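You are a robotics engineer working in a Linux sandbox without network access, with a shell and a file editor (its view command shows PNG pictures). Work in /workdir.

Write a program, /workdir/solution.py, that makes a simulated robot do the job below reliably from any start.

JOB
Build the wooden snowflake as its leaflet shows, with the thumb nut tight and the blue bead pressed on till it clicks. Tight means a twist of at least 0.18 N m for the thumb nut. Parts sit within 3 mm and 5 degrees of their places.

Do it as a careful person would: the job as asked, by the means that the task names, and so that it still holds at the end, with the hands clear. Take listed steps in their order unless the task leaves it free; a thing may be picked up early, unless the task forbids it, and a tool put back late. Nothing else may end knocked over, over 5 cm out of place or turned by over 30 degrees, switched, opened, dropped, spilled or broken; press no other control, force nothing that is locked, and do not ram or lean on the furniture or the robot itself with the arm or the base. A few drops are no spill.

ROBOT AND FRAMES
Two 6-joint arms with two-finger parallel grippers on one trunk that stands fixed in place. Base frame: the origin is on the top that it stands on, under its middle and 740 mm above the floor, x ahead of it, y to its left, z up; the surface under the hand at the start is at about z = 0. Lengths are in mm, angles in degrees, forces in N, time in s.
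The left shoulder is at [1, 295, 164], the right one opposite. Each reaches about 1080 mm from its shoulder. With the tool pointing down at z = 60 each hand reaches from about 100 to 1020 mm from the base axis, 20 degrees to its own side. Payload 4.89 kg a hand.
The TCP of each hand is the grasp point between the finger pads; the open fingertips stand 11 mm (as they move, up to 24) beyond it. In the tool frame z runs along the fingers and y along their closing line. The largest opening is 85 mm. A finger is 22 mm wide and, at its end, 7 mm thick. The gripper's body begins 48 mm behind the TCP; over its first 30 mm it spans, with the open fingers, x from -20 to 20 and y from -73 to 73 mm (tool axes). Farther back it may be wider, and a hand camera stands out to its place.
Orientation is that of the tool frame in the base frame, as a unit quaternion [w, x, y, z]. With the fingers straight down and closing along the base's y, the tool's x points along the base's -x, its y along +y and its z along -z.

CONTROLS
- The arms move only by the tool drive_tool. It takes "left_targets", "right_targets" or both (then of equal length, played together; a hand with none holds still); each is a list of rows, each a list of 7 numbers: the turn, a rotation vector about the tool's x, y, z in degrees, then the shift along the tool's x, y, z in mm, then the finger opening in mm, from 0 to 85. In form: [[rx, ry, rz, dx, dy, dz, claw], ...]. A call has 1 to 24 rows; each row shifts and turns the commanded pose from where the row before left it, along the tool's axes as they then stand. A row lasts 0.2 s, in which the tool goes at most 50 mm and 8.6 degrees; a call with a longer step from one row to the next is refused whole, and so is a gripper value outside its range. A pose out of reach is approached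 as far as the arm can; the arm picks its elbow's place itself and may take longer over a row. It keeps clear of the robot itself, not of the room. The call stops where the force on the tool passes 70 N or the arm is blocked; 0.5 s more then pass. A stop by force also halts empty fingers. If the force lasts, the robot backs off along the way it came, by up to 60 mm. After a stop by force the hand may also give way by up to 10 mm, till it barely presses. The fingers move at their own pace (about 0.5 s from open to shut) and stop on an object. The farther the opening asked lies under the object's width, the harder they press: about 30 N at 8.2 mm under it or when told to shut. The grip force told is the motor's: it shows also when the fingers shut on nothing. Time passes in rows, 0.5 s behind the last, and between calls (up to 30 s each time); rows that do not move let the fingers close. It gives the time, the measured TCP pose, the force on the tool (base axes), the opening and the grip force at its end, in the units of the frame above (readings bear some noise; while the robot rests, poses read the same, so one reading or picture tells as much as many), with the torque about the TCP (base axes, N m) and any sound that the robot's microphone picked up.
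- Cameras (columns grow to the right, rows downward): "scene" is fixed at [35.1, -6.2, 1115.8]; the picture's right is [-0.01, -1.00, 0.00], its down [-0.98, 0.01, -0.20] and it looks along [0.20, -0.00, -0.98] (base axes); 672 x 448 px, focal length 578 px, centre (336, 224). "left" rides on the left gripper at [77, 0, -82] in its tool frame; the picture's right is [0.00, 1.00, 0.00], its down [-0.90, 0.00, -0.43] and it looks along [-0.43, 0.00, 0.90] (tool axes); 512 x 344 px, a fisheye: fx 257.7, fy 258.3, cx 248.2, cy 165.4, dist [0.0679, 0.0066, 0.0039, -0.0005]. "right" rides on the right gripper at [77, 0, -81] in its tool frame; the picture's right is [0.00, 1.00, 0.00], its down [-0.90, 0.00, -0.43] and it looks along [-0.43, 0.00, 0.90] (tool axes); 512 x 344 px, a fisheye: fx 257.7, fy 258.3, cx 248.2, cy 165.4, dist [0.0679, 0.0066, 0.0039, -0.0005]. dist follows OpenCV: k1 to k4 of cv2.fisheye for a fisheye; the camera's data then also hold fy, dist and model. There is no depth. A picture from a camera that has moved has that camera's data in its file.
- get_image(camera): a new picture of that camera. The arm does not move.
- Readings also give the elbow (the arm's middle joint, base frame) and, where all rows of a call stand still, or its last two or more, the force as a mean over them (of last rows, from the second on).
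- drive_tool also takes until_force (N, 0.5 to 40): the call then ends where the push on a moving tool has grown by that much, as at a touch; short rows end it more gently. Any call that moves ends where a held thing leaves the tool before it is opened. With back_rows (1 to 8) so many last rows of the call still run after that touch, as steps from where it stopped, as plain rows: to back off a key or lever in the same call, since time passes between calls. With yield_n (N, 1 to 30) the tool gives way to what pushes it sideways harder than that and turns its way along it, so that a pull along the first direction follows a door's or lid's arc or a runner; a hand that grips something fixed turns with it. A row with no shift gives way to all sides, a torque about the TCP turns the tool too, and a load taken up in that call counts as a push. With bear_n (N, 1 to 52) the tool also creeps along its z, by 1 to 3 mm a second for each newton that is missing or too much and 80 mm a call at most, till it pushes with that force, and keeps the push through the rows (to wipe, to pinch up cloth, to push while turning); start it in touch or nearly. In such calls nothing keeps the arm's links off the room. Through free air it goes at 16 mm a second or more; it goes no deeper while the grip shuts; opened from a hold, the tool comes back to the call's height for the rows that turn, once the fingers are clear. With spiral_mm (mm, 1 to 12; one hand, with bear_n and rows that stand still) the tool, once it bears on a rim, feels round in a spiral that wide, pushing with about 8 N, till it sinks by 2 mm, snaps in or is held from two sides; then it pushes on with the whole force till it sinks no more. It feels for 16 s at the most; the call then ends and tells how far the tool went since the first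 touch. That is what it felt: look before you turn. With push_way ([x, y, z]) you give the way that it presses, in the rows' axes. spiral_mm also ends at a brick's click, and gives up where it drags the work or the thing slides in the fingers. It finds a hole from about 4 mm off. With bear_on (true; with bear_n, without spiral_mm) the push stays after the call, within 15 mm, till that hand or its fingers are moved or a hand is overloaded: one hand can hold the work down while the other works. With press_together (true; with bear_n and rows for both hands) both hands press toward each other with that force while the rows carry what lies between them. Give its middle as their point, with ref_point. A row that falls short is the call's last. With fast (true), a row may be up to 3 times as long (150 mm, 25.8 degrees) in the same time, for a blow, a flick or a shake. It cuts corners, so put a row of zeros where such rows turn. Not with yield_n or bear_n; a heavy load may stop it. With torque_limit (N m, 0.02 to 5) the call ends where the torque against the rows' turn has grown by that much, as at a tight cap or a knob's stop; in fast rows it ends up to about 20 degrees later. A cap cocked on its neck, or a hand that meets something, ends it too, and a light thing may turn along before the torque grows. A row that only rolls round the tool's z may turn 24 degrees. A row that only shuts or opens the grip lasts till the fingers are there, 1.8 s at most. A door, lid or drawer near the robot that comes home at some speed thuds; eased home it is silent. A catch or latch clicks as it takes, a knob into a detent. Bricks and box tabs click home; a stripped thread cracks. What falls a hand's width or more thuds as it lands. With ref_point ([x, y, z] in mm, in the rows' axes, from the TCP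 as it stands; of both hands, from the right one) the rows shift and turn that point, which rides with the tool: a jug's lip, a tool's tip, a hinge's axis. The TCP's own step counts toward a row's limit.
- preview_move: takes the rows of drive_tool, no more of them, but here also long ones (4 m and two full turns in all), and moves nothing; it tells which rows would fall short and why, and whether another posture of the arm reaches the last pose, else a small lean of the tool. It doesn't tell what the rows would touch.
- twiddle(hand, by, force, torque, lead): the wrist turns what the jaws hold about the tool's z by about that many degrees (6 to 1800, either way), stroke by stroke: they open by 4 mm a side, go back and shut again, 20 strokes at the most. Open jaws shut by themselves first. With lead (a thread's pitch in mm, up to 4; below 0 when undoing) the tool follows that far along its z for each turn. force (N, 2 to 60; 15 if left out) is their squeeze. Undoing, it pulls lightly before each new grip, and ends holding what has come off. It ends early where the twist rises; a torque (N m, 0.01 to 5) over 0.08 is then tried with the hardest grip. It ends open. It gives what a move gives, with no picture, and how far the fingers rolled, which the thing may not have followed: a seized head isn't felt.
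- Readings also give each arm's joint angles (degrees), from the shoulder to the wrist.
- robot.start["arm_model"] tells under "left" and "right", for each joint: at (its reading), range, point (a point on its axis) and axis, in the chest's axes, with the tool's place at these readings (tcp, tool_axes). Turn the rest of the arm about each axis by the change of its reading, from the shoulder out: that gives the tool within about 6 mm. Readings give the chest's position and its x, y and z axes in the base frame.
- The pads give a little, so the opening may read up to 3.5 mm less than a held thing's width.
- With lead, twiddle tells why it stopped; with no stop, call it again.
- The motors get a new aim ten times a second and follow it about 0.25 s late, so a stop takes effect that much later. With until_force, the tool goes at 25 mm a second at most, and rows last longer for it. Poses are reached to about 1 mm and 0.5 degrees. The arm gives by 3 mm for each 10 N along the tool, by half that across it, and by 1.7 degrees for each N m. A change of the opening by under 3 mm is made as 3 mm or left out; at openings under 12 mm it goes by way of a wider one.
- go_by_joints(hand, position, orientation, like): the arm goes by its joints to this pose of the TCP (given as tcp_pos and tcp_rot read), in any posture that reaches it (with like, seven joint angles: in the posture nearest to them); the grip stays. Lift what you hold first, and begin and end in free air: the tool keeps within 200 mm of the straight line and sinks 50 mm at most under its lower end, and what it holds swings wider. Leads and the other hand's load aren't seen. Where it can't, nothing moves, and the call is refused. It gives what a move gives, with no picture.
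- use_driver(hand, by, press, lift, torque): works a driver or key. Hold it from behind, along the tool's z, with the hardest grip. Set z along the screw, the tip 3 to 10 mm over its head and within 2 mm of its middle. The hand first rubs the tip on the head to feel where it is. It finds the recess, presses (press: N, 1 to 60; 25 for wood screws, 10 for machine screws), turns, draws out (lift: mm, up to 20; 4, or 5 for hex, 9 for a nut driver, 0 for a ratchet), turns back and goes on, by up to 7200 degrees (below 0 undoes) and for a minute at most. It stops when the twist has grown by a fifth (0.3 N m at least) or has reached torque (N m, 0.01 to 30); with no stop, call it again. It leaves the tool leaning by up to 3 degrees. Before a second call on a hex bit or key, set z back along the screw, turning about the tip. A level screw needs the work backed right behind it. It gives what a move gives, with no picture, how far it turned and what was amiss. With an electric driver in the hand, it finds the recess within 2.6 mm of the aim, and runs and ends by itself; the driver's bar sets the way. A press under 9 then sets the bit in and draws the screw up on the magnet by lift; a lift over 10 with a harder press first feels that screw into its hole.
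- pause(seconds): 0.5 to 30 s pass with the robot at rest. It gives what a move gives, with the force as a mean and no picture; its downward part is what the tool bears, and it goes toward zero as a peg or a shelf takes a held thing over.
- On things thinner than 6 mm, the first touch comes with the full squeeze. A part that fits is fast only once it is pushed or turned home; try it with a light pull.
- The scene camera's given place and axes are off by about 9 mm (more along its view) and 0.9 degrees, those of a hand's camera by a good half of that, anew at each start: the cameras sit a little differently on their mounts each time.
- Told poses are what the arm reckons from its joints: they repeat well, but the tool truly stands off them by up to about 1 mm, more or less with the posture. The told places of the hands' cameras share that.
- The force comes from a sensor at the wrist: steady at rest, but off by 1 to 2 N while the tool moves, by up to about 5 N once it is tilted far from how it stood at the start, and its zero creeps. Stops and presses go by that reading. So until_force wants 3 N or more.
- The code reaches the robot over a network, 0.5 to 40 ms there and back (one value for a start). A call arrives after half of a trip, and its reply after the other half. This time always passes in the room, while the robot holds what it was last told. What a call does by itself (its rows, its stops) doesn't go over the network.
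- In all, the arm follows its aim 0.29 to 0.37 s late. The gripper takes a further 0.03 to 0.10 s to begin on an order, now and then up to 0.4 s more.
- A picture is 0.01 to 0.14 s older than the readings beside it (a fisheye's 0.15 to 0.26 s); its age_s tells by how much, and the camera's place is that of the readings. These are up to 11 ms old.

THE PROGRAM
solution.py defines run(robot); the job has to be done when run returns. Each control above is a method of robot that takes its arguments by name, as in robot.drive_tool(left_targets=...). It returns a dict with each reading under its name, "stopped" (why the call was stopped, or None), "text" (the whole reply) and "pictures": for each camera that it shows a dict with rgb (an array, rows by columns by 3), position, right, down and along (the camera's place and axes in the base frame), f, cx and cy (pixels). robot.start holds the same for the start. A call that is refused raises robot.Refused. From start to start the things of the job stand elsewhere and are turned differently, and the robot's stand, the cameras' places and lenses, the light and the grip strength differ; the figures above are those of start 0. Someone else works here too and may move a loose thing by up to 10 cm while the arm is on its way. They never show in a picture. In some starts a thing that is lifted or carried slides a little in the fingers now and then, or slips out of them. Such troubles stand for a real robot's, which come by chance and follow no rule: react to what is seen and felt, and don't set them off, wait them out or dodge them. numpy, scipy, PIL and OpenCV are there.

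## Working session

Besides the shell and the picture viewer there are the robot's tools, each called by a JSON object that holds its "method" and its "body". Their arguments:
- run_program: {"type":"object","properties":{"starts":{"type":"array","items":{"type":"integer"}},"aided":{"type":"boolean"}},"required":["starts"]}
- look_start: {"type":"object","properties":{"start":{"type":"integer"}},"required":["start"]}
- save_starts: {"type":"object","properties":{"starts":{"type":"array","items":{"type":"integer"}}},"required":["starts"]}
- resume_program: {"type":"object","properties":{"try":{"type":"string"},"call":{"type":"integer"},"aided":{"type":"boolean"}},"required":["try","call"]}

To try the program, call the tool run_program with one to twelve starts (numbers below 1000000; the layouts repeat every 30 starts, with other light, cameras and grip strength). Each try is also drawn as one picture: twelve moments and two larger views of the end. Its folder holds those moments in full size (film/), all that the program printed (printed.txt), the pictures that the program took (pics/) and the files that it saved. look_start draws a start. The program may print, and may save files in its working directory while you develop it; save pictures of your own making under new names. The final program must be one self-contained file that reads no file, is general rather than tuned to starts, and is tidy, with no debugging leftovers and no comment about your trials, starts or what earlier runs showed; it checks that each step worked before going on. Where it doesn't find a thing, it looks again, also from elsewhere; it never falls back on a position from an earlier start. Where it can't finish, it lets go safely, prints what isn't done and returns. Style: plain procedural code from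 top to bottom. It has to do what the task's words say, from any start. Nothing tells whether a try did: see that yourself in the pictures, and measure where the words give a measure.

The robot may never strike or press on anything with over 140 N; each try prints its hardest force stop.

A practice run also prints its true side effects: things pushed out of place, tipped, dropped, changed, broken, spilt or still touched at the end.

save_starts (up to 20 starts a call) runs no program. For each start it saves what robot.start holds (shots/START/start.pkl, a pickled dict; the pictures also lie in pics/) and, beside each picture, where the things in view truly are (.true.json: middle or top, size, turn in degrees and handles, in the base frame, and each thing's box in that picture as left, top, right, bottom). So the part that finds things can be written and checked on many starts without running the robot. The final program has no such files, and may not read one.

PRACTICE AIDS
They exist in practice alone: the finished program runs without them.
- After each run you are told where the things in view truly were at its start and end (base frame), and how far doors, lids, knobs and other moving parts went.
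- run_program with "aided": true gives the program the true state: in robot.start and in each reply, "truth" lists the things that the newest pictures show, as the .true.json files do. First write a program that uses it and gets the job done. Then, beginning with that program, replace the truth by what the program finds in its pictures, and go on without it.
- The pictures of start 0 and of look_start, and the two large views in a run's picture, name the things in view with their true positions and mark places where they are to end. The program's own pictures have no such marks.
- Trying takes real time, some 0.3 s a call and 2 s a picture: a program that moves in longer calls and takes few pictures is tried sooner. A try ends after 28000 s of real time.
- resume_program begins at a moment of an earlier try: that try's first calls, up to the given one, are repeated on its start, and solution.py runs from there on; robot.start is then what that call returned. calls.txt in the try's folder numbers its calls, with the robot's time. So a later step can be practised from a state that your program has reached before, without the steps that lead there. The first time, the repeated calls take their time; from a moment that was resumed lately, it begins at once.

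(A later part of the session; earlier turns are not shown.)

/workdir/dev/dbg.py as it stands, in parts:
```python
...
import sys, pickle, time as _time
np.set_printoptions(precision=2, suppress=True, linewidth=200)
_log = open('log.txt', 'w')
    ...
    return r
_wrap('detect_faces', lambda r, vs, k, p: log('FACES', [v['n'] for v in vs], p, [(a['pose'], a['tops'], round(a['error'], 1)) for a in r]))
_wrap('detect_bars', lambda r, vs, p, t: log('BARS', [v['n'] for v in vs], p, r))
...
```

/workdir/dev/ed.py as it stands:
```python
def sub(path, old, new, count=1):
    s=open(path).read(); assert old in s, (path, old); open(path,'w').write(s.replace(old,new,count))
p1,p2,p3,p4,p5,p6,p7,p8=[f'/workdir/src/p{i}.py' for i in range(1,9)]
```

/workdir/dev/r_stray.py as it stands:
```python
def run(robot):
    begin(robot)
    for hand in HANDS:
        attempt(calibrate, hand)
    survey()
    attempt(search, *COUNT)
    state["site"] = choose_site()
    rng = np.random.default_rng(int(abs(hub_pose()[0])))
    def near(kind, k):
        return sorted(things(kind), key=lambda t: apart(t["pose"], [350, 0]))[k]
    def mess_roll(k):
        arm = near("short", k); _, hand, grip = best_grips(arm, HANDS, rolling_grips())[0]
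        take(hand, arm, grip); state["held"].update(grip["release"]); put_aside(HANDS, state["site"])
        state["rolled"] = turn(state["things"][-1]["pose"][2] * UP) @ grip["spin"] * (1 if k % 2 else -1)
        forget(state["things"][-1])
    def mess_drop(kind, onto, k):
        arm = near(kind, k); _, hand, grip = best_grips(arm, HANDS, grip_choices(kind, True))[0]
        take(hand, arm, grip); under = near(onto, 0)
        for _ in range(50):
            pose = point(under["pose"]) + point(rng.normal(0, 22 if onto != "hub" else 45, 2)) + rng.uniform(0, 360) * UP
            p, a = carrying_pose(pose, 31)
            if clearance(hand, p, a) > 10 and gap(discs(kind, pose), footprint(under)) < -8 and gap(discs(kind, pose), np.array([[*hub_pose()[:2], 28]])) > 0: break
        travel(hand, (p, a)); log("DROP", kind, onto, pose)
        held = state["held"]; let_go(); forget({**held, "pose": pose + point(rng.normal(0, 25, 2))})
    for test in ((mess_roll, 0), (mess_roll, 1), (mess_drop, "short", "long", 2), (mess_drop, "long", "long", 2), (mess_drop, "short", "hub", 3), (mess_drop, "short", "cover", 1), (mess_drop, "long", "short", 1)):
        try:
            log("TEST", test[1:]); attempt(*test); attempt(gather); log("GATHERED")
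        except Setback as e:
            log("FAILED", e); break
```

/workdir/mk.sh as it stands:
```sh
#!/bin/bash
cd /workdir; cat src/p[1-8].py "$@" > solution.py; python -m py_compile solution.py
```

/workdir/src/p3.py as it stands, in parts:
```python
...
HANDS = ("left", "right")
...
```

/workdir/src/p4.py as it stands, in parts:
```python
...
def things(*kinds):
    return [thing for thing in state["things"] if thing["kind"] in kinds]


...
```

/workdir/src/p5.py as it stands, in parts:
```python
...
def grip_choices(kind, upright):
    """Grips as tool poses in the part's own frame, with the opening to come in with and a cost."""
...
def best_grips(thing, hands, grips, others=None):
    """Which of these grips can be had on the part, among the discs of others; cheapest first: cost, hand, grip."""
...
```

```bash
cd /workdir && for s in 12 15; do echo == $s; sed -n '/TEST/,$p' runs/023_start$s/log.txt | grep -v "plan\| fit " | cut -c1-220; done
```

```text
== 12
[78] TEST (0,)
[84] obs 15 right [ 418. -178.  181.] seen hssssn list bchllllllllnssssssss
[91] took right short [ 347.34 -245.99  132.56] cost 380 w 74.9 36.4 [-0.01 -5.85 19.3 ]
[101] put [ 360.   -325.    359.08]
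[104] obs 16 right [ 399. -249.  232.] seen ssssn list bchllllllllnsssssss
[112] obs 17 right [ 371. -410.  231.] seen ssscn list bchllllllllnsssssss
[112] FACES [16, 17] [ 374.39 -328.36    0.  ] [(array([ 221.71, -275.48, -149.68]), array([11.04, 11.97]), np.float64(0.5)), (array([ 221.67, -275.42, -149.71]), array([10.93, 11.85]), np.float64(0.5)), (array([ 481.6 ,
[112] BARS [16, 17] [ 374.39 -328.36    0.  ] [array([ 360.4 , -331.57, -177.27])]
[130] put [ 415.   -330.    193.16]
[130] ROLLED [ 360.4  -331.57 -177.27] [0.97 0.23 0.  ]
[133] obs 18 right [ 405. -406.  231.] seen sssscn list bchllllllllnssssssss
[133] GATHERED
[133] TEST (1,)
[137] obs 19 right [ 463. -472.  137.] seen ssn list bchllllllllnssssssss
[144] took right short [ 414.3  -328.75   19.63] cost 300 w 74.9 36.8 [ 0.01 -3.12 20.1 ]
[151] put [ 400.   -340.     47.61]
[155] obs 20 right [ 409. -400.  231.] seen ssscn list bchllllllllnsssssss
[162] obs 21 right [ 415. -235.  231.] seen ssssnb list bchllllllllnsssssss
[162] FACES [20, 21] [ 410.88 -317.68    0.  ] [(array([ 481.28, -381.67,   -1.79]), array([11.55, 11.92]), np.float64(0.7)), (array([ 481.23, -381.66,   -1.78]), array([11.55, 11.92]), np.float64(0.8)), (array([ 481.37,
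[162] BARS [20, 21] [ 410.88 -317.68    0.  ] [array([ 401.29, -344.1 ,   49.2 ])]
[182] put [ 390.  -335.    16.9]
[182] ROLLED [ 401.29 -344.1    49.2 ] [-0.96 -0.29  0.  ]
[185] obs 22 right [ 418. -254.  230.] seen ssssn list bchllllllllnsssssss
[193] obs 23 right [ 390. -416.  230.] seen ssscn list bchllllllllnsssssss
[193] FACES [22, 23] [ 392.17 -332.25    0.  ] [(array([ 481.56, -381.83,   -1.88]), array([11.42, 11.3 ]), np.float64(0.6)), (array([ 481.54, -381.83,   -1.88]), array([11.41, 11.3 ]), np.float64(0.7)), (array([ 481.65,
[193] BARS [22, 23] [ 392.17 -332.25    0.  ] [array([ 392.02, -341.3 , -160.33])]
[212] put [ 395.   -345.    228.43]
[212] ROLLED [ 392.02 -341.3  -160.33] [-0.66 -0.75  0.  ]
[216] obs 24 right [ 363. -418.  233.] seen ssscnb list bchllllllllnsssssss
[223] obs 25 right [ 411. -259.  231.] seen ssssn list bchllllllllnsssssss
[223] FACES [24, 25] [ 385.18 -338.81    0.  ] [(array([ 481.8 , -381.84,   -1.89]), array([10.81, 11.17]), np.float64(0.6)), (array([ 481.78, -381.83,   -1.88]), array([10.79, 11.17]), np.float64(0.6)), (array([ 481.87,
[223] BARS [24, 25] [ 385.18 -338.81    0.  ] [array([ 400.51, -350.96,   53.87])]
[244] put [ 400.   -320.    359.07]
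[244] ROLLED [ 400.51 -350.96   53.87] [-1.    0.02  0.  ]
[246] obs 26 right [ 421. -230.  231.] seen sssssnb list bchllllllllnssssssss
[246] GATHERED
[246] TEST ('short', 'long', 2)
== 15
[93] TEST (0,)
[101] obs 17 left [266. -65. 141.] seen sss list bchllllllllnssssssss
[109] took left short [400.83 -96.    76.52] cost 300 w 74.8 28.5 [-0.    2.07 20.4 ]
[117] put [ 355.   -200.     92.03]
[121] obs 18 left [ 274. -245.  228.] seen ssssssnb list bchllllllllnsssssss
[129] obs 19 left [ 398. -172.  227.] seen snb list bchllllllllnsssssss
[129] FACES [18, 19] [ 335.96 -207.83    0.  ] []
[129] BARS [18, 19] [ 335.96 -207.83    0.  ] [array([ 346.75, -200.1 ,   96.69])]
[148] put [ 375.  -235.    69.4]
[148] ROLLED [ 346.75 -200.1    96.69] [-0.35 -0.94  0.  ]
[151] obs 20 left [ 431. -200.  227.] seen sssnb list bchllllllllnssssssss
[151] GATHERED
[151] TEST (1,)
[156] obs 21 left [439. 101. 139.] seen s list bchllllllllnssssssss
[164] took left short [489.75 -28.41  21.01] cost 300 w 74.8 29.0 [-0.06  1.92 20.4 ]
[171] put [ 310.  -200.    37.6]
[176] obs 22 left [ 238. -234.  228.] seen lssssssnb list bchllllllllnsssssss
[183] obs 23 left [ 363. -161.  228.] seen ssssnb list bchllllllllnsssssss
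[183] FACES [22, 23] [ 302.15 -197.91    0.  ] [(array([ 368.38, -233.85,   57.62]), array([11.2 , 10.92]), np.float64(0.4)), (array([ 368.39, -233.91,   57.63]), array([11.07, 10.89]), np.float64(0.4)), (array([ 368.39,
[183] BARS [22, 23] [ 302.15 -197.91    0.  ] [array([ 305.22, -197.69, -138.43])]
[204] put [ 295.   -230.    248.34]
[204] ROLLED [ 305.22 -197.69 -138.43] [0.37 0.93 0.  ]
[208] obs 24 left [ 228. -271.  229.] seen ssssssnb list bchllllllllnsssssss
[215] obs 25 left [ 351. -198.  228.] seen ssssnb list bchllllllllnsssssss
[215] FACES [24, 25] [ 288.63 -234.74    0.  ] [(array([ 329.94, -354.79,   17.15]), array([12.19, 11.91]), np.float64(0.3)), (array([ 329.93, -354.85,   17.12]), array([12.11, 11.83]), np.float64(0.3)), (array([ 329.95,
[215] BARS [24, 25] [ 288.63 -234.74    0.  ] [array([ 291.38, -230.99,   72.09])]
[232] put [ 260.   -230.     78.27]
[232] ROLLED [ 291.38 -230.99   72.09] [0. 0. 0.]
[235] obs 26 left [ 314. -197.  229.] seen sssnb list bchllllllllnsssssss
[244] obs 27 left [ 216. -297.  229.] seen sssb list bchllllllllnsssssss
[244] FACES [26, 27] [ 251.95 -234.18    0.  ] [(array([ 329.99, -354.75,   17.12]), array([12.34, 11.97]), np.float64(0.4)), (array([ 330.  , -354.75,   17.08]), array([12.39, 11.92]), np.float64(0.4)), (array([ 329.99,
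[244] BARS [26, 27] [ 251.95 -234.18    0.  ] [array([ 260.65, -230.13,   78.16])]
[265] put [ 270.   -225.     18.04]
[265] ROLLED [ 260.65 -230.13   78.16] [-0.95 -0.31  0.  ]
[269] obs 28 left [ 331. -190.  229.] seen ssssnb list bchllllllllnsssssss
[277] obs 29 left [ 207. -263.  228.] seen ssssssnb list bchllllllllnsssssss
[277] FACES [28, 29] [ 268.93 -225.72    0.  ] [(array([ 368.68, -233.76,   57.72]), array([10.54, 10.78]), np.float64(0.4)), (array([ 368.69, -233.8 ,   57.76]), array([10.41, 10.84]), np.float64(0.4)), (array([ 179.06,
[277] BARS [28, 29] [ 268.93 -225.72    0.  ] [array([ 270.35, -232.89, -158.57])]
[300] put [ 285.   -210.    221.67]
[300] ROLLED [ 270.35 -232.89 -158.57] [-0.75 -0.67  0.  ]
[304] obs 30 left [ 223. -248.  229.] seen sssssssnb list bchllllllllnssssssss
[304] GATHERED
[304] TEST ('short', 'long', 2)
[307] obs 31 left [ 244. -252.  193.] seen sssb list bchllllllllnssssssss
[315] took left short [ 284.54 -211.73   43.55] cost 0 w 19.6 21.8 [29.74  0.1  26.1 ]
[320] DROP short long [272.69 145.32 322.54]
[326] obs 32 left [321. 169. 228.] seen hlss list bchllllllllnsssssss
[333] obs 33 left [251.  45. 228.] seen hll list bchllllllllnsssssss
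[333] FACES [32, 33] [287.12 106.91   0.  ] [(array([279.35, 145.15, -46.03]), array([30.03, 11.57]), np.float64(0.9)), (array([279.35, 145.15, -46.03]), array([30.01, 11.58]), np.float64(0.9)), (array([279.31, 145.21, -
[345] picked left [279.35 145.15 -46.03] {'along': 30, 'twist': 180, 'lean': 0, 'open': 33.5} [30.    0.   27.73] 20.0
[352] put [160.   135.   261.92]
[352] GATHERED
[352] TEST ('long', 'long', 2)
```

```bash
cd /workdir && python - <<'EOF'
import sys; sys.path.insert(0,'dev')
from ed import *
f='dev/r_stray.py'
sub(f,'''        arm = near(kind, k); _, hand, grip = best_grips(arm, HANDS, grip_choices(kind, True))[0]
''','''        arm = next(t for t in (near(kind, j % len(things(kind))) for j in range(k, k + 8)) if best_grips(t, HANDS, grip_choices(kind, True)))
        _, hand, grip = best_grips(arm, HANDS, grip_choices(kind, True))[0]
''')
sub(f,'''((mess_roll, 0), (mess_roll, 1), (mess_drop, "short", "long", 2), (mess_drop, "long", "long", 2), (mess_drop, "short", "hub", 3), (mess_drop, "short", "cover", 1), (mess_drop, "long", "short", 1))''',
'''((mess_drop, "short", "long", 2), (mess_drop, "long", "long", 2), (mess_drop, "short", "hub", 3), (mess_drop, "long", "hub", 3), (mess_drop, "short", "cover", 1), (mess_drop, "long", "cover", 1), (mess_drop, "long", "short", 1), (mess_drop, "short", "short", 1))''')
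sub('dev/dbg.py',"[(a['pose'], a['tops'], round(a['error'], 1)) for a in r]","sorted({(*(a['pose'] / 4).round() .astype(int) * 4, *(a['tops'] / 2).round().astype(int) * 2) for a in r}, key=lambda a: -a[3] - a[4])[:4]")
sub('dev/dbg.py',"np.set_printoptions(precision=2,","np.set_printoptions(legacy='1.25', precision=2,")
EOF
./mk.sh dev/dbg.py dev/r_stray.py
```

```text
(no output)
```

{"method": "run_program", "body": {"starts": [12,15,19]}}

```text
start 12: the program ran to its end; ended at 1232 s after 557 calls; force stops 0; side effects: none; picture: runs/024_start12/film.png
truly, at the start (base frame, mm): snowflake hub middle [249.0, -87.0, 25.0], turned -89.0 degrees; long snowflake arm middle [307.0, 93.0, 6.0], turned -64.0 degrees; short snowflake arm middle [481.0, -382.0, 6.0], turned -2.0 degrees; long snowflake arm middle [279.0, 197.0, 6.0], turned -1.0 degrees; short snowflake arm middle [355.0, -544.0, 6.0], turned 63.0 degrees; long snowflake arm middle [109.0, 207.0, 6.0], turned -43.0 degrees; short snowflake arm middle [136.0, -262.0, 6.0], turned -45.0 degrees; long snowflake arm middle [131.0, 4.0, 6.0], turned 108.0 degrees; short snowflake arm middle [347.0, -246.0, 6.0], turned 132.0 degrees; long snowflake arm middle [462.0, 24.0, 6.0], turned 100.0 degrees; short snowflake arm middle [677.0, -393.0, 6.0], turned -103.0 degrees; long snowflake arm middle [583.0, 197.0, 6.0], turned -34.0 degrees; short snowflake arm middle [525.0, -543.0, 6.0], turned 93.0 degrees; long snowflake arm middle [414.0, 167.0, 6.0], turned -116.0 degrees; short snowflake arm middle [152.0, -522.0, 6.0], turned 158.0 degrees; long snowflake arm middle [404.0, 324.0, 6.0], turned 44.0 degrees
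truly, at the end (base frame, mm): snowflake hub middle [249.0, -87.0, 25.0], turned -89.0 degrees; long snowflake arm middle [307.0, 93.0, 6.0], turned -64.0 degrees; short snowflake arm middle [314.0, 137.0, 13.0], turned 15.0 degrees; long snowflake arm middle [279.0, 197.0, 6.0], turned -1.0 degrees; short snowflake arm middle [355.0, -544.0, 6.0], turned 63.0 degrees; long snowflake arm middle [109.0, 207.0, 6.0], turned -43.0 degrees; short snowflake arm middle [136.0, -262.0, 6.0], turned -45.0 degrees; long snowflake arm middle [131.0, 4.0, 6.0], turned 108.0 degrees; short snowflake arm middle [347.0, -246.0, 6.0], turned 132.0 degrees; long snowflake arm middle [462.0, 24.0, 6.0], turned 100.0 degrees; short snowflake arm middle [677.0, -393.0, 6.0], turned -103.0 degrees; long snowflake arm middle [583.0, 197.0, 6.0], turned -34.0 degrees; short snowflake arm middle [525.0, -543.0, 6.0], turned 93.0 degrees; long snowflake arm middle [414.0, 167.0, 6.0], turned -116.0 degrees; short snowflake arm middle [152.0, -522.0, 6.0], turned 158.0 degrees; long snowflake arm middle [404.0, 324.0, 6.0], turned 44.0 degrees
[247] gather: not found: short
[395] gather: not found: short
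[547] gather: not found: short
[692] gather: not found: short
[842] gather: not found: short
[1019] gather: not found: short
[1158] gather: not found: short

start 15: the program ran to its end; ended at 1602 s after 747 calls; force stops 0; side effects: none; picture: runs/024_start15/film.png
truly, at the start (base frame, mm): snowflake hub middle [362.0, 52.0, 25.0], turned 4.0 degrees; long snowflake arm middle [109.0, 3.0, 6.0], turned 92.0 degrees; short snowflake arm middle [330.0, -354.0, 6.0], turned 17.0 degrees; long snowflake arm middle [253.0, 148.0, 6.0], turned -91.0 degrees; short snowflake arm middle [230.0, -20.0, 6.0], turned -177.0 degrees; long snowflake arm middle [256.0, 278.0, 6.0], turned -1.0 degrees; short snowflake arm middle [179.0, -142.0, 6.0], turned 166.0 degrees; long snowflake arm middle [284.0, 444.0, 6.0], turned -32.0 degrees; short snowflake arm middle [482.0, -148.0, 6.0], turned -180.0 degrees; long snowflake arm middle [464.0, 178.0, 6.0], turned 179.0 degrees; short snowflake arm middle [401.0, -96.0, 6.0], turned 77.0 degrees; long snowflake arm middle [452.0, 282.0, 6.0], turned 24.0 degrees; short snowflake arm middle [539.0, -423.0, 6.0], turned 165.0 degrees; long snowflake arm middle [438.0, 361.0, 6.0], turned 0.0 degrees; short snowflake arm middle [98.0, -213.0, 6.0], turned 2.0 degrees; long snowflake arm middle [519.0, 448.0, 6.0], turned -148.0 degrees
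truly, at the end (base frame, mm): snowflake hub middle [361.0, 53.0, 25.0], turned 3.0 degrees; long snowflake arm middle [109.0, 3.0, 6.0], turned 92.0 degrees; long snowflake arm middle [252.0, 147.0, 6.0], turned -88.0 degrees; long snowflake arm middle [256.0, 278.0, 6.0], turned -1.0 degrees; short snowflake arm middle [179.0, -142.0, 6.0], turned 166.0 degrees; long snowflake arm middle [284.0, 444.0, 6.0], turned -32.0 degrees; short snowflake arm middle [416.0, 275.0, 6.0], turned 125.0 degrees; long snowflake arm middle [464.0, 178.0, 6.0], turned 179.0 degrees; short snowflake arm middle [401.0, -96.0, 6.0], turned 77.0 degrees; short snowflake arm middle [539.0, -423.0, 6.0], turned 165.0 degrees; long snowflake arm middle [438.0, 361.0, 6.0], turned 0.0 degrees; short snowflake arm middle [98.0, -213.0, 6.0], turned 2.0 degrees; long snowflake arm middle [519.0, 448.0, 6.0], turned -148.0 degrees; short snowflake arm middle [282.0, 150.0, 6.0], turned -67.0 degrees; snowflake rosette middle [507.0, -263.0, 8.0], turned -92.0 degrees; thumb nut middle [433.0, -423.0, 6.0], turned 83.0 degrees
[316] gather: the fingers missed the long part
[391] gather: the fallen short arm cannot be gripped
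[579] gather: not found: long
[732] gather: not found: long
[890] gather: not found: long
[1051] gather: not found: long
[1211] gather: not found: long
[1383] gather: not found: long
[1526] gather: not found: long

start 19: the program ran to its end; ended at 1431 s after 663 calls; force stops 0; side effects: none; picture: runs/024_start19/film.png
truly, at the start (base frame, mm): snowflake hub middle [372.0, -85.0, 25.0], turned -87.0 degrees; long snowflake arm middle [216.0, 120.0, 6.0], turned -168.0 degrees; short snowflake arm middle [312.0, -220.0, 6.0], turned -27.0 degrees; long snowflake arm middle [407.0, 71.0, 6.0], turned -1.0 degrees; short snowflake arm middle [314.0, -339.0, 6.0], turned 72.0 degrees; long snowflake arm middle [576.0, 332.0, 6.0], turned -56.0 degrees; short snowflake arm middle [387.0, -431.0, 6.0], turned -174.0 degrees; long snowflake arm middle [215.0, 184.0, 6.0], turned 0.0 degrees; short snowflake arm middle [227.0, -406.0, 6.0], turned 114.0 degrees; long snowflake arm middle [425.0, 195.0, 6.0], turned -27.0 degrees; short snowflake arm middle [168.0, -234.0, 6.0], turned 128.0 degrees; long snowflake arm middle [261.0, 3.0, 6.0], turned 84.0 degrees; short snowflake arm middle [128.0, -95.0, 6.0], turned -38.0 degrees; long snowflake arm middle [102.0, 209.0, 6.0], turned 81.0 degrees; short snowflake arm middle [618.0, -381.0, 6.0], turned -167.0 degrees; long snowflake arm middle [211.0, 312.0, 6.0], turned 176.0 degrees
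truly, at the end (base frame, mm): snowflake hub middle [372.0, -85.0, 25.0], turned -87.0 degrees; long snowflake arm middle [291.0, 100.0, 6.0], turned -169.0 degrees; short snowflake arm middle [312.0, -220.0, 6.0], turned -27.0 degrees; long snowflake arm middle [407.0, 71.0, 6.0], turned -1.0 degrees; short snowflake arm middle [336.0, -15.0, 6.0], turned -179.0 degrees; long snowflake arm middle [576.0, 332.0, 6.0], turned -56.0 degrees; short snowflake arm middle [387.0, -431.0, 6.0], turned -174.0 degrees; long snowflake arm middle [215.0, 184.0, 6.0], turned 0.0 degrees; short snowflake arm middle [227.0, -406.0, 6.0], turned 114.0 degrees; long snowflake arm middle [302.0, -141.0, 17.0], turned 157.0 degrees; short snowflake arm middle [168.0, -234.0, 6.0], turned 128.0 degrees; long snowflake arm middle [261.0, 3.0, 6.0], turned 84.0 degrees; short snowflake arm middle [365.0, 156.0, 6.0], turned -63.0 degrees; long snowflake arm middle [102.0, 209.0, 6.0], turned 81.0 degrees; short snowflake arm middle [618.0, -381.0, 6.0], turned -167.0 degrees; long snowflake arm middle [211.0, 312.0, 6.0], turned 176.0 degrees
[210] mess_drop: the fingers met something beside the long part
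[469] gather: not found: long
[599] gather: not found: long
[750] gather: not found: long
[908] gather: not found: long
[1053] gather: not found: long
[1213] gather: not found: long
[1364] gather: not found: long
```

```bash
cd /workdir && ls && ls runs | tail -20 && wc -l src/*.py && cat src/p1.py src/p2.py
```

```text
__pycache__
dev
mk.sh
pics
runs
shots
solution.py
src
src_019
src_021
start0
truth_list.py
020_start6
020_start7
020_start8
020_start9
021_start10
021_start12
021_start13
021_start14
021_start15
021_start16
021_start17
021_start18
021_start19
021_start20
022_start10
023_start12
023_start15
024_start12
024_start15
024_start19
  195 src/p1.py
  286 src/p2.py
  201 src/p3.py
  402 src/p4.py
  140 src/p5.py
  403 src/p6.py
  242 src/p7.py
   65 src/p8.py
 1934 total
"""Builds the wooden snowflake: long arms, short arms, cover, thumb nut, bead.

Lengths are in mm and angles in degrees. A thing on the table is a dict with
its "kind" and its "pose" (x, y, yaw); an arm's yaw points from tenon to head.
A hand's pose is a pair of the TCP's position and the tool's axes (columns).
"""
import itertools
import re

import cv2
import numpy as np
from scipy import ndimage
from scipy.optimize import least_squares
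from scipy.sparse.csgraph import dijkstra
from scipy.spatial.transform import Rotation


# ---------------------------------------------------------------- geometry

UP = np.array([0.0, 0.0, 1.0])


def unit(v):
    return v / np.linalg.norm(v, axis=-1, keepdims=True)


def wrap(angle, period=360.0):
    return (angle + period / 2) % period - period / 2


def heading(angle):
    a = np.radians(angle)
    return np.stack([np.cos(a), np.sin(a), 0 * a], -1)


def bearing(v):
    return np.degrees(np.arctan2(v[..., 1], v[..., 0]))


def turn(vector):
    """Rotation matrix of a rotation vector."""
    flat = np.radians(vector).reshape(-1, 3)
    return Rotation.from_rotvec(flat).as_matrix().reshape(*np.shape(vector), 3)


def turn_between(a, b):
    """The rotation vector, in a's own axes, that takes the axes a to b."""
    return np.degrees(Rotation.from_matrix(np.swapaxes(a, -1, -2) @ b).as_rotvec())


def point(xy, z=0.0):
    return np.asarray(xy, float)[..., :2] @ np.eye(2, 3) + z * UP


def apart(a, b):
    return np.linalg.norm(point(a) - point(b), axis=-1)


def laid(points, pose):
    """Points of a part's own plane, with the part at this pose."""
    return np.asarray(points)[..., :2] @ turn(pose[2] * UP)[:2, :2].T + pose[:2]


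def circle(radius, corners):
    return radius * heading(np.arange(corners) * 360 / corners)[:, :2]


def mirrored(half):
    half = np.array(half)
    return np.vstack([half * [1, -1], half[-2:0:-1]])


def arm_outline(flank, head_at, head_radius):
    head = [head_at, 0] + head_radius * heading(np.arange(-120, 121, 30))[:, :2]
    flank = np.array(flank)
    return np.vstack([flank * [1, -1], head, flank[::-1]])


def hub_outline():
    sectors = []
    for k in range(16):
        depth, inner, mouth = (43.58, 5.47, 4.11) if k % 2 else (34.57, 6.28, 4.13)
        corners = [(62.03, -mouth), (depth, -inner), (depth, inner), (62.03, mouth), (62.04, 12.34)]
        sectors.append(laid(corners, (0, 0, 22.5 * k)))
    return np.vstack(sectors)


# ---------------------------------------------------------------- the kit

OUTLINE = {
    "hub": hub_outline(),
    "long": arm_outline([(-58.67, 5.79), (-30.82, 3.61), (-30.82, 7.49), (-17.84, 15.44), (-5.8, 17.73),
                         (6.13, 15.99), (20, 10.53), (33.96, 5.9)], 46.15, 12.52),
    "short": arm_outline([(-37.34, 4.97), (-18.27, 3.59), (-18.27, 5.28), (-7.55, 7.43), (0.52, 7.83),
                          (10.75, 6.41), (18.93, 4.88)], 27.52, 9.83),
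    "cover": circle(54.9, 36),
    "nut": circle(13.8, 24),
    "bead": circle(9, 16),
    "hole": circle(3.3, 16)[::-1],
    "long pattern": mirrored([(-26.2, 0), (-18, 7.6), (-12, 11.5), (-6, 12.8), (2, 11.5), (14, 7.9), (24, 3.2),
                              (30.3, 0), (36, 6.4), (39, 7.7), (44, 6.6), (50, 3.8), (55.3, 0)]),
    "short pattern": mirrored([(-15, 0), (-10, 2.9), (-5, 4.6), (2, 4), (12, 1.8), (17.3, 0), (22, 5), (24, 5.6),
                               (28, 4.4), (34.7, 0)]),
}
DISCS = {    # each part as discs along its axis: place and radius
    "hub": [(0, 63.3)],
    "long": [(-53, 7), (-43, 5.5), (-32, 7), (-19, 15), (-6, 18), (8, 16), (22, 10), (33, 7), (46, 12.6)],
    "short": [(-32, 6), (-22, 5.5), (-12, 7), (0, 8), (12, 6.5), (27.5, 10)],
    "cover": [(0, 55)],
    "nut": [(0, 14)],
    "bead": [(0, 9)],
}
BEAD_SKIN = np.vstack([np.c_[circle(radius, 24), np.full(24, z)]
                       for radius, z in [(8.8, 0), *(9 * heading(np.arange(0, 90, 12))[:, :2] + [0, 9])]])
FACE = dict.fromkeys([*OUTLINE, "flake"], 12) | {"cover": 4, "bead": 9}    # the outline's height
COUNT = {"hub": 1, "long": 8, "short": 8, "cover": 1, "nut": 1, "bead": 1}
SYMMETRY = dict.fromkeys(OUTLINE, 360) | {"hub": 45, "flake": 45, "cover": 0, "nut": 0, "bead": 0, "hole": 0}
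ARMS = ("long", "short")
LENGTH = {"long": 117.3, "short": 74.7}
SEAT = {"long": 93.7, "short": 81.4}    # from the stud to the middle of a fitted arm
PLAY = 0.8    # an arm goes in this far out of its seat, to clear the pocket's end
FLAKE_RADIUS, STUD_TOP, BOSS_TOP = 153, 50.0, 28.0


def pocket_kind(pocket):
    return "short" if pocket % 2 else "long"


def pocket_pose(hub, pocket, out=0.0):
    """Where the arm of this pocket lies, or would lie if drawn out by so much."""
    yaw = hub[..., 2] + 22.5 * pocket
    return point(hub) + (SEAT[pocket_kind(pocket)] + out) * heading(yaw) + yaw[..., None] * UP


def contour(corners, step=1.5, trim=1.0):
    """Points along an outline, clear of its corners, and the outward normals there."""
    points, normals = [], []
    for a, b in zip(corners, np.roll(corners, -1, 0)):
        length = np.linalg.norm(b - a)
        count = int((length - 2 * trim) / step) + 1
        shares = np.linspace(trim, length - trim, count) / length if count > 1 else [0.5]
        points += [[*(a + s * (b - a)), 0] for s in shares]
        normals += [[(b - a)[1] / length, (a - b)[0] / length, 0]] * len(shares)
    return np.array(points), np.array(normals)


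def outside_hub(kind):
    """Which points of an arm's contour stand clear of the hub once the arm is fitted."""
    return CONTOUR[kind][0][:, 0] > 65 - SEAT[kind]


def flake_contour():
    """The contour of all sixteen arms in the hub's frame, and the pocket that each point belongs to."""
    points, normals, pockets = [], [], []
    for pocket in range(16):
        kind, spin = pocket_kind(pocket), turn(22.5 * pocket * UP)
        along, outward = (a[outside_hub(kind)][::2] for a in CONTOUR[kind])
        points += list((along + [SEAT[kind] + PLAY, 0, 0]) @ spin.T)
        normals += list(outward @ spin.T)
        pockets += [pocket] * len(along)
    return (np.array(points), np.array(normals)), np.array(pockets)


def face_contour(kind):
    """An arm's contour together with the inner edge of its engraved pattern."""
    points, normals = CONTOUR[kind + " pattern"]
    return np.vstack([points - 0.55 * normals, CONTOUR[kind][0]]), np.vstack([normals, CONTOUR[kind][1]])


CONTOUR = {kind: contour(corners) for kind, corners in OUTLINE.items()}
CONTOUR.update({kind + " pattern": face_contour(kind) for kind in ARMS})
CONTOUR["flake"], POCKET_OF = flake_contour()


def discs(kind, pose):
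    """The part's footprint at one pose or at many: x, y and radius of each disc."""
    pose = np.asarray(pose, float)[..., None, :]
    along, radius = np.array(DISCS[kind], float).T
    middles = pose[..., :2] + along[:, None] * heading(pose[..., 2])[..., :2]
    return np.concatenate([middles, 0 * middles[..., :1] + radius[:, None]], -1)


def gap(a, b):
    """The least free distance between two sets of discs or balls, or between many such sets."""
    p, q = a[..., :-1], b[..., :-1]
    squares = (p * p).sum(-1)[..., :, None] + (q * q).sum(-1)[..., None, :] - 2 * p @ np.swapaxes(q, -1, -2)
    between = np.sqrt(np.abs(squares)) - a[..., :, None, -1] - b[..., None, :, -1]
    return between.min((-1, -2), initial=1e3)


def fingertip(width):
    """How far the fingertips stand beyond the TCP at this opening."""
    return np.sqrt(57.5 ** 2 - (width / 2 - 5.5) ** 2) - 33


# ---------------------------------------------------------------- pictures

def colour_measures(rgb):
    """How green and how blue each pixel is, whatever its brightness."""
    log = np.log(cv2.GaussianBlur(rgb.astype(np.float32), (0, 0), 1.0) + 6)
    return log[..., 1] - (log[..., 0] + log[..., 2]) / 2, log[..., 2] - log[..., 0]


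def mat_colour(rgb):
    """The mat's two colour measures as this camera renders them."""
    green, blue = colour_measures(rgb)
    mat = (green > 0.09) & (rgb[..., 1] > 50)
    return np.median(green[mat]), np.median(blue[mat])


def aim(view, mount):
    """Corrects the camera's told place by a shift and a turn on its mount."""
    position, axes = view["told"]
    view["position"] = position + axes @ mount[:3]
    view["axes"] = axes @ turn(mount[3:6])


def project(view, points):
    local = (points - view["position"]) @ view["axes"]
    radius = np.hypot(local[..., 0], local[..., 1]) + 1e-9
    angle = np.minimum(np.arctan2(radius, local[..., 2]), 1.5)
    bent = angle * np.polyval([*view["dist"][::-1], 1], angle ** 2)
    return view["centre"] + view["focal"] * local[..., :2] * (bent / radius)[..., None]


def make_view(picture, pose, width, mount, colour):
    """A hand camera's picture with its geometry and the layers that the searches use."""
    left, _, right = np.linalg.svd(np.array([picture["right"], picture["down"], picture["along"]]).T)
    view = {"told": (np.array(picture["position"], float), left @ right), "dist": np.array(picture["dist"]),
            "centre": np.array([picture["cx"], picture["cy"]]), "focal": np.array([picture["f"], picture["fy"]]),
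            "pose": pose}
    aim(view, mount)

    rgb = np.asarray(picture["rgb"], np.float32)
    clear = np.zeros(rgb.shape[:2], np.uint8)
    clear[3:-26, 3:-3] = 1
    tip = fingertip(width)
    for side, (x, y, z) in itertools.product((-1, 1), ((12, 10, (tip - 38, tip + 1)), (16, 32, (-70, tip - 27)))):
        box = np.array(list(itertools.product((-x, x), (side * (width / 2 - 0.5), side * (width / 2 + y)), z)))
        corners = project(view, pose[0] + box @ pose[1].T)
        cv2.fillConvexPoly(clear, cv2.convexHull(corners.round().astype(np.int32)), 0)

    green, blue = colour_measures(rgb)
    green, blue = green - colour[0], blue - colour[1]
    mat = (green > -0.075) & (blue > -0.17) & (blue < 0.12) & (rgb[..., 1] > 25)
    light = (rgb[..., 0] + rgb[..., 2]) / 2
    weight = cv2.erode(mat.astype(np.float32), np.ones((5, 5))) + 1e-9
    level = [cv2.GaussianBlur(layer, (0, 0), 12) + 0.01 * layer.mean() for layer in (light * weight, weight)]
    view["clear"] = clear.astype(np.float32)
    view["mat"] = mat.astype(np.float32)
    view["sure mat"] = cv2.erode(view["mat"], np.ones((3, 3)))
    brighter = (light * level[1] / level[0]).astype(np.float32)
    view["wood"] = np.clip((brighter - 1.05) / 0.3, 0, 1) * ~mat
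    view["blue"] = np.clip(np.minimum((blue - green) / 0.3, (blue - 0.04) / 0.14), 0, 1).astype(np.float32)
    pale = np.maximum(1.3 * rgb[..., 2] - 0.3 * rgb[..., 0], 0)    # low for the parts' brown sides, as for the mat
    view["light"] = cv2.GaussianBlur(np.log(pale + 30), (0, 0), 0.5)
    view["other"] = -green
    view["solid"] = 1 - view["mat"]
    lines = cv2.morphologyEx(view["light"], cv2.MORPH_BLACKHAT, np.ones((5, 5)))
    view["lines"] = np.clip(cv2.dilate(lines, cv2.getStructuringElement(cv2.MORPH_CROSS, (3, 3))) / 0.15, 0, 1)
    return view


def sample(view, layer, pixels):
    """A layer's values at these pixels, zero outside the picture."""
    flat = pixels.reshape(-1, 2)
    return ndimage.map_coordinates(view[layer], flat.T[::-1], order=1).reshape(pixels.shape[:-1])


def grid(xs, ys, z):
    return np.stack(np.broadcast_arrays(xs[:, None], ys[None, :], float(z)), -1)


# ---------------------------------------------------------------- finding and measuring parts

def stencil(outlines, yaw, cell, lined):
    """Weights that give a layer's mean inside these outlines, or on them if lined, less its mean just beside."""
    half = int((max(np.linalg.norm(o, axis=1).max() for o in outlines) + 5) / cell) + 2
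    size, fine = 2 * half + 1, 3
    inside = np.zeros((size * fine, size * fine), np.uint8)
    for outline in outlines:
        corners = (laid(outline, (0, 0, yaw))[:, ::-1] / cell + half + 0.5) * fine - 0.5
        corners = [(corners * 16).round().astype(np.int32)]
        if lined:
            cv2.polylines(inside, corners, True, 1, shift=4)
        else:
            cv2.fillPoly(inside, corners, 1, shift=4)
    away = cv2.distanceTransform(1 - inside, cv2.DIST_L2, 3) * cell / fine
    parts = [cv2.resize(m.astype(np.float32), (size, size), interpolation=cv2.INTER_AREA)
             for m in (inside, (away > (2 if lined else 0.5)) & (away < 5))]
    return parts[0] / parts[0].sum() - parts[1] / parts[1].sum()


def match(view, kind, low, high, cell, outlines=None, height=None):
    """Poses between the corners low and high where the picture looks like this part, best first."""
    xs, ys = np.arange(low[0], high[0], cell), np.arange(low[1], high[1], cell)
    pixels = project(view, grid(xs, ys, height or FACE[kind]))
    name = {"nut": "solid", "bead": "blue", "pattern": "lines"}.get(kind.split()[-1], "wood")
    layer = sample(view, name, pixels)
    if name == "wood":
        layer = np.roll(cv2.morphologyEx(layer, cv2.MORPH_CLOSE, np.ones((2, 2)), anchor=(0, 0)), (1, 1), (0, 1))
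    layer = (layer - 0.5) * sample(view, "clear", pixels)
    best, yaws = np.full(layer.shape, -1.0), np.zeros(layer.shape)
    for yaw in np.arange(0, 360 if outlines else SYMMETRY[kind] or 1, 3 if outlines or cell < 2 else 5):
        weights = stencil(outlines or [OUTLINE[kind]], yaw, cell, name == "lines")
        score = cv2.filter2D(layer, -1, weights, borderType=cv2.BORDER_CONSTANT)
        yaws[score > best] = yaw
        best = np.maximum(best, score)
    least = {"blue": 0.3, "lines": 0.35}.get(name, 0.45)
    rows, columns = np.nonzero((best == ndimage.maximum_filter(best, int(20 / cell))) & (best > least))
    return np.c_[xs[rows], ys[columns], yaws[rows, columns]][np.argsort(-best[rows, columns])]


def posed(points, pose):
    """Points of a part's face at a full pose: x, y, yaw, height, pitch, roll."""
    axes = turn(pose[2] * UP) @ turn([pose[5], pose[4], 0])
    return points @ axes.T + [pose[0], pose[1], pose[3]]


def find_edges(view, layer, points, normals, pose, reach):
    """Where the layer drops near each contour point: the pixel, the way across and whether it is usable."""
    at = project(view, posed(points, pose))
    along = project(view, posed(points + 0.2 * np.cross(UP, normals), pose)) - at
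    across = unit(np.stack([-along[:, 1], along[:, 0]], -1))
    steps = np.arange(-reach - 1.5, reach + 1.51, 0.25)
    line = at[:, None] + steps[:, None] * across[:, None]
    values = sample(view, layer, line)
    drop = values[:, :-4] - values[:, 4:]
    rows = np.arange(len(points))
    peak = np.argmax(drop[:, 4:-4], 1) + 4
    around = peak[:, None] + np.arange(-4, 5)
    weight = np.clip(drop[rows[:, None], around] - drop[rows, peak][:, None] / 2, 1e-9, None)
    offset = (weight * steps[2:-2][around]).sum(1) / weight.sum(1)
    visible = sample(view, "clear", line[:, [4, -5]]).min(1) > 0.99
    sharp = (drop[rows, peak] > (0.045 if layer == "light" else 0.02)) & (np.abs(offset) < reach - 0.1)
    return at + offset[:, None] * across, across, visible, visible & sharp


def fit_outline(view, kind, pose, height=None, slack=1e-3, keep=None, reaches=(5, 3, 2, 1.5)):
    """Fits a part's outline to the picture's edges.

    Returns the full pose, the share of the contour that is in view and the share of that which fits.
    slack is how far height, pitch and roll may stray; keep picks contour points.
    """
    layer = "other" if kind == "nut" else "light"
    points, normals = CONTOUR[kind]
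    if keep is not None:
        points, normals = points[keep], normals[keep]
    first = np.array([*pose[:3], FACE[kind] if height is None else height, 0, 0, 0.25], float)
    spread = np.array([20, 20, 20 if SYMMETRY[kind] else 1e-3, slack, slack, slack / 2, 0.5])
    full = first.copy()
    for reach in reaches:
        edges, across, visible, usable = find_edges(view, layer, points, normals, full, reach)

        def misfit(q):
            return ((edges - project(view, posed(points, q))) * across).sum(1) - q[6]

        for _ in range(4):
            error = misfit(full)
            slope = np.array([error - misfit(full + step) for step in 0.01 * np.eye(7)]).T / 0.01
            weight = usable / (1 + (error / (0.2 * reach)) ** 2) / 0.6 ** 2
            full += np.linalg.solve((slope.T * weight) @ slope + np.diag(spread ** -2.0),
                                    (slope.T * weight) @ error + (first - full) / spread ** 2)
    fitting = usable & (np.abs(misfit(full)) < 0.7)
    return full[:6], visible.mean(), fitting.sum() / max(visible.sum(), 1)


def fit_bead(view, pose, base=0.0):
    """Fits the bead's silhouette to the blue patch there; returns what fit_outline returns."""
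    full = np.array([pose[0], pose[1], 0, base, 0, 0], float)
    middle = project(view, point(pose, base + 9))
    around = middle + np.vstack([circle(radius, 8) for radius in (1, 3, 5)])
    labels, count = ndimage.label(view["blue"] > max(0.3, sample(view, "blue", around).max() / 2))
    pixels = np.argwhere(labels)[:, ::-1]
    if not count:
        return full, 0.0, 0.0
    column, row = pixels[np.argmin(np.linalg.norm(pixels - middle, axis=1))]
    patch = np.argwhere(labels == labels[row, column])[:, ::-1]
    ways = heading(np.arange(0, 360, 15))[:, :2].T

    def misfit(q):
        return (project(view, BEAD_SKIN + point(q, base)) @ ways).max(0) - (patch @ ways).max(0) - 0.3

    result = least_squares(misfit, full[:2], bounds=(full[:2] - 8, full[:2] + 8))
    full[:2] = result.x
    visible = sample(view, "clear", project(view, BEAD_SKIN + point(full, base))).mean()
    return full, visible, np.mean(np.abs(result.fun) < 1.3)


def engraved(view, kind, full):
    """What share of an arm's pattern the picture shows, with the arm at this full pose."""
    return sample(view, "lines", project(view, posed(contour(OUTLINE[kind + " pattern"])[0], full))).mean()


def looks_right(view, kind, full):
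    """Tells the nut by its hole, the bead by its colour and, from close by, an arm's face by its pattern."""
    def ring(layer, radius):
        return np.median(sample(view, layer, project(view, point(circle(radius, 12) + full[:2], FACE[kind]))))

    if kind in ARMS:
        return np.linalg.norm(point(full) - view["position"]) > 270 or engraved(view, kind, full) > 0.3
    if kind == "nut":
        return ring("light", 1.2) < ring("light", 8.5) - 0.12
    return kind != "bead" or ring("blue", 4.5) > 0.65


def lies_on_mat(view, kind, pose):
    hull = cv2.convexHull(OUTLINE[kind].astype(np.float32))[:, 0]
    points, normals = contour(hull, 5)
    pixels = project(view, posed(points + 14 * normals, [*pose, 0, 0, 0]))
    return sample(view, "mat", pixels).sum() > 0.5 * sample(view, "clear", pixels).sum()


def detect(view, kinds, taken):
    """The parts that lie flat and well in view, apart from the discs in taken."""
    place = view["position"]
    extent = min(1.7 * place[2], 520)
    cells = grid(place[0] + np.arange(-extent, extent, 10), place[1] + np.arange(-extent, extent, 10), 0)
    near = np.linalg.norm(cells[..., :2] - place[:2], axis=-1) < extent
    cells = cells[near & (sample(view, "mat", project(view, cells)) > 0.5)]
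    things = []
    for kind in kinds if len(cells) else ():
        for pose in match(view, kind, cells.min(0) - 10, cells.max(0) + 10, 2.0):
            if gap(discs(kind, pose), taken) < -5 or not lies_on_mat(view, kind, pose):
                continue
            distance = np.linalg.norm(point(pose) - place)
            if kind == "bead":
                full, visible, fitting = fit_bead(view, pose)
            else:
                reach = np.clip(900 / distance, 2.2, 5)
                _, visible, fitting = fit_outline(view, kind, pose, slack=3, reaches=(reach, reach, 2.5, 2, 1.5))
                full = fit_outline(view, kind, pose, reaches=(reach, reach, 2.5, 2))[0]
            if visible > 0.85 and fitting > 0.75 and looks_right(view, kind, full):
                things.append({"kind": kind, "pose": full[:3], "distance": distance})
                taken = np.vstack([taken, discs(kind, full[:3])])
    return things


def sight_lines(view, kind, place):
    """The ways from the camera to both ends of each arm near this place that shows its face, at whatever height."""
    ends, lines = np.outer([-0.5, 0.5], [LENGTH[kind], 0, 0]), []
    for height in (15, 24):
        for pose in match(view, kind + " pattern", place - 170, place + 170, 1.25, height=height)[:16]:
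            full, visible, fitting = fit_outline(view, kind + " pattern", pose, height, 12, reaches=(3, 3, 2.5, 2, 1.5))
            if visible > 0.85 and fitting > 0.6 and engraved(view, kind, full) > 0.7:
                lines.append(unit(posed(ends, full) - view["position"]))
    return lines


def detect_faces(views, kind, place):
    """The arms near this place that lie face up, also on top of others, with the heights of their two ends."""
    cameras, arms = np.array([view["position"] for view in views]), []
    for lines in itertools.product(*(sight_lines(view, kind, place) for view in views)):
        across = np.eye(3) - np.einsum("vei,vej->evij", lines, lines)
        ends = np.linalg.solve(across.sum(1), np.einsum("evij,vj->ei", across, cameras)[..., None])[..., 0]
        miss = np.abs(np.einsum("evij,evj->evi", across, ends[:, None] - cameras)).max()
        error = miss + abs(np.linalg.norm(ends[1] - ends[0]) - LENGTH[kind]) / 2
        if error < 2.5 and 5 < ends[:, 2].min() and ends[:, 2].max() < 50:
            pose = np.array([*ends.mean(0)[:2], bearing(ends[1] - ends[0])])
            arms.append({"kind": kind, "pose": pose, "tops": ends[:, 2], "error": error})
    return sorted(arms, key=lambda arm: arm["error"])


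def detect_bars(views, place, taken):
    """The poses of things on the mat, apart from the discs in taken, that are as long as a short arm and as slim."""
    cells = grid(place[0] + np.arange(-170, 170), place[1] + np.arange(-170, 170), 8)
    solid = gap(np.concatenate([cells[..., :2], np.ones((340, 340, 1))], -1)[..., None, :], taken) > 2
    clear = np.ones_like(solid)
    for view in views:
        solid &= sample(view, "solid", project(view, cells)) > 0.5
        clear &= sample(view, "clear", project(view, cells)) > 0.99
    labels, count = ndimage.label(ndimage.binary_opening(solid, np.ones((4, 4))))
    poses = []
    for patch in (labels == label for label in range(1, count + 1)):
        middle, sides, _ = cv2.minAreaRect(cells[patch][:, :2].astype(np.float32))
        if clear[patch].all() and abs(max(sides) - LENGTH["short"]) < 8 and 8 < min(sides) < 26:
            spread = cells[patch][:, :2] - cells[patch][:, :2].mean(0)
            poses.append(np.array([*middle, bearing(np.linalg.eigh(spread.T @ spread)[1][:, 1])]))
    return poses
```

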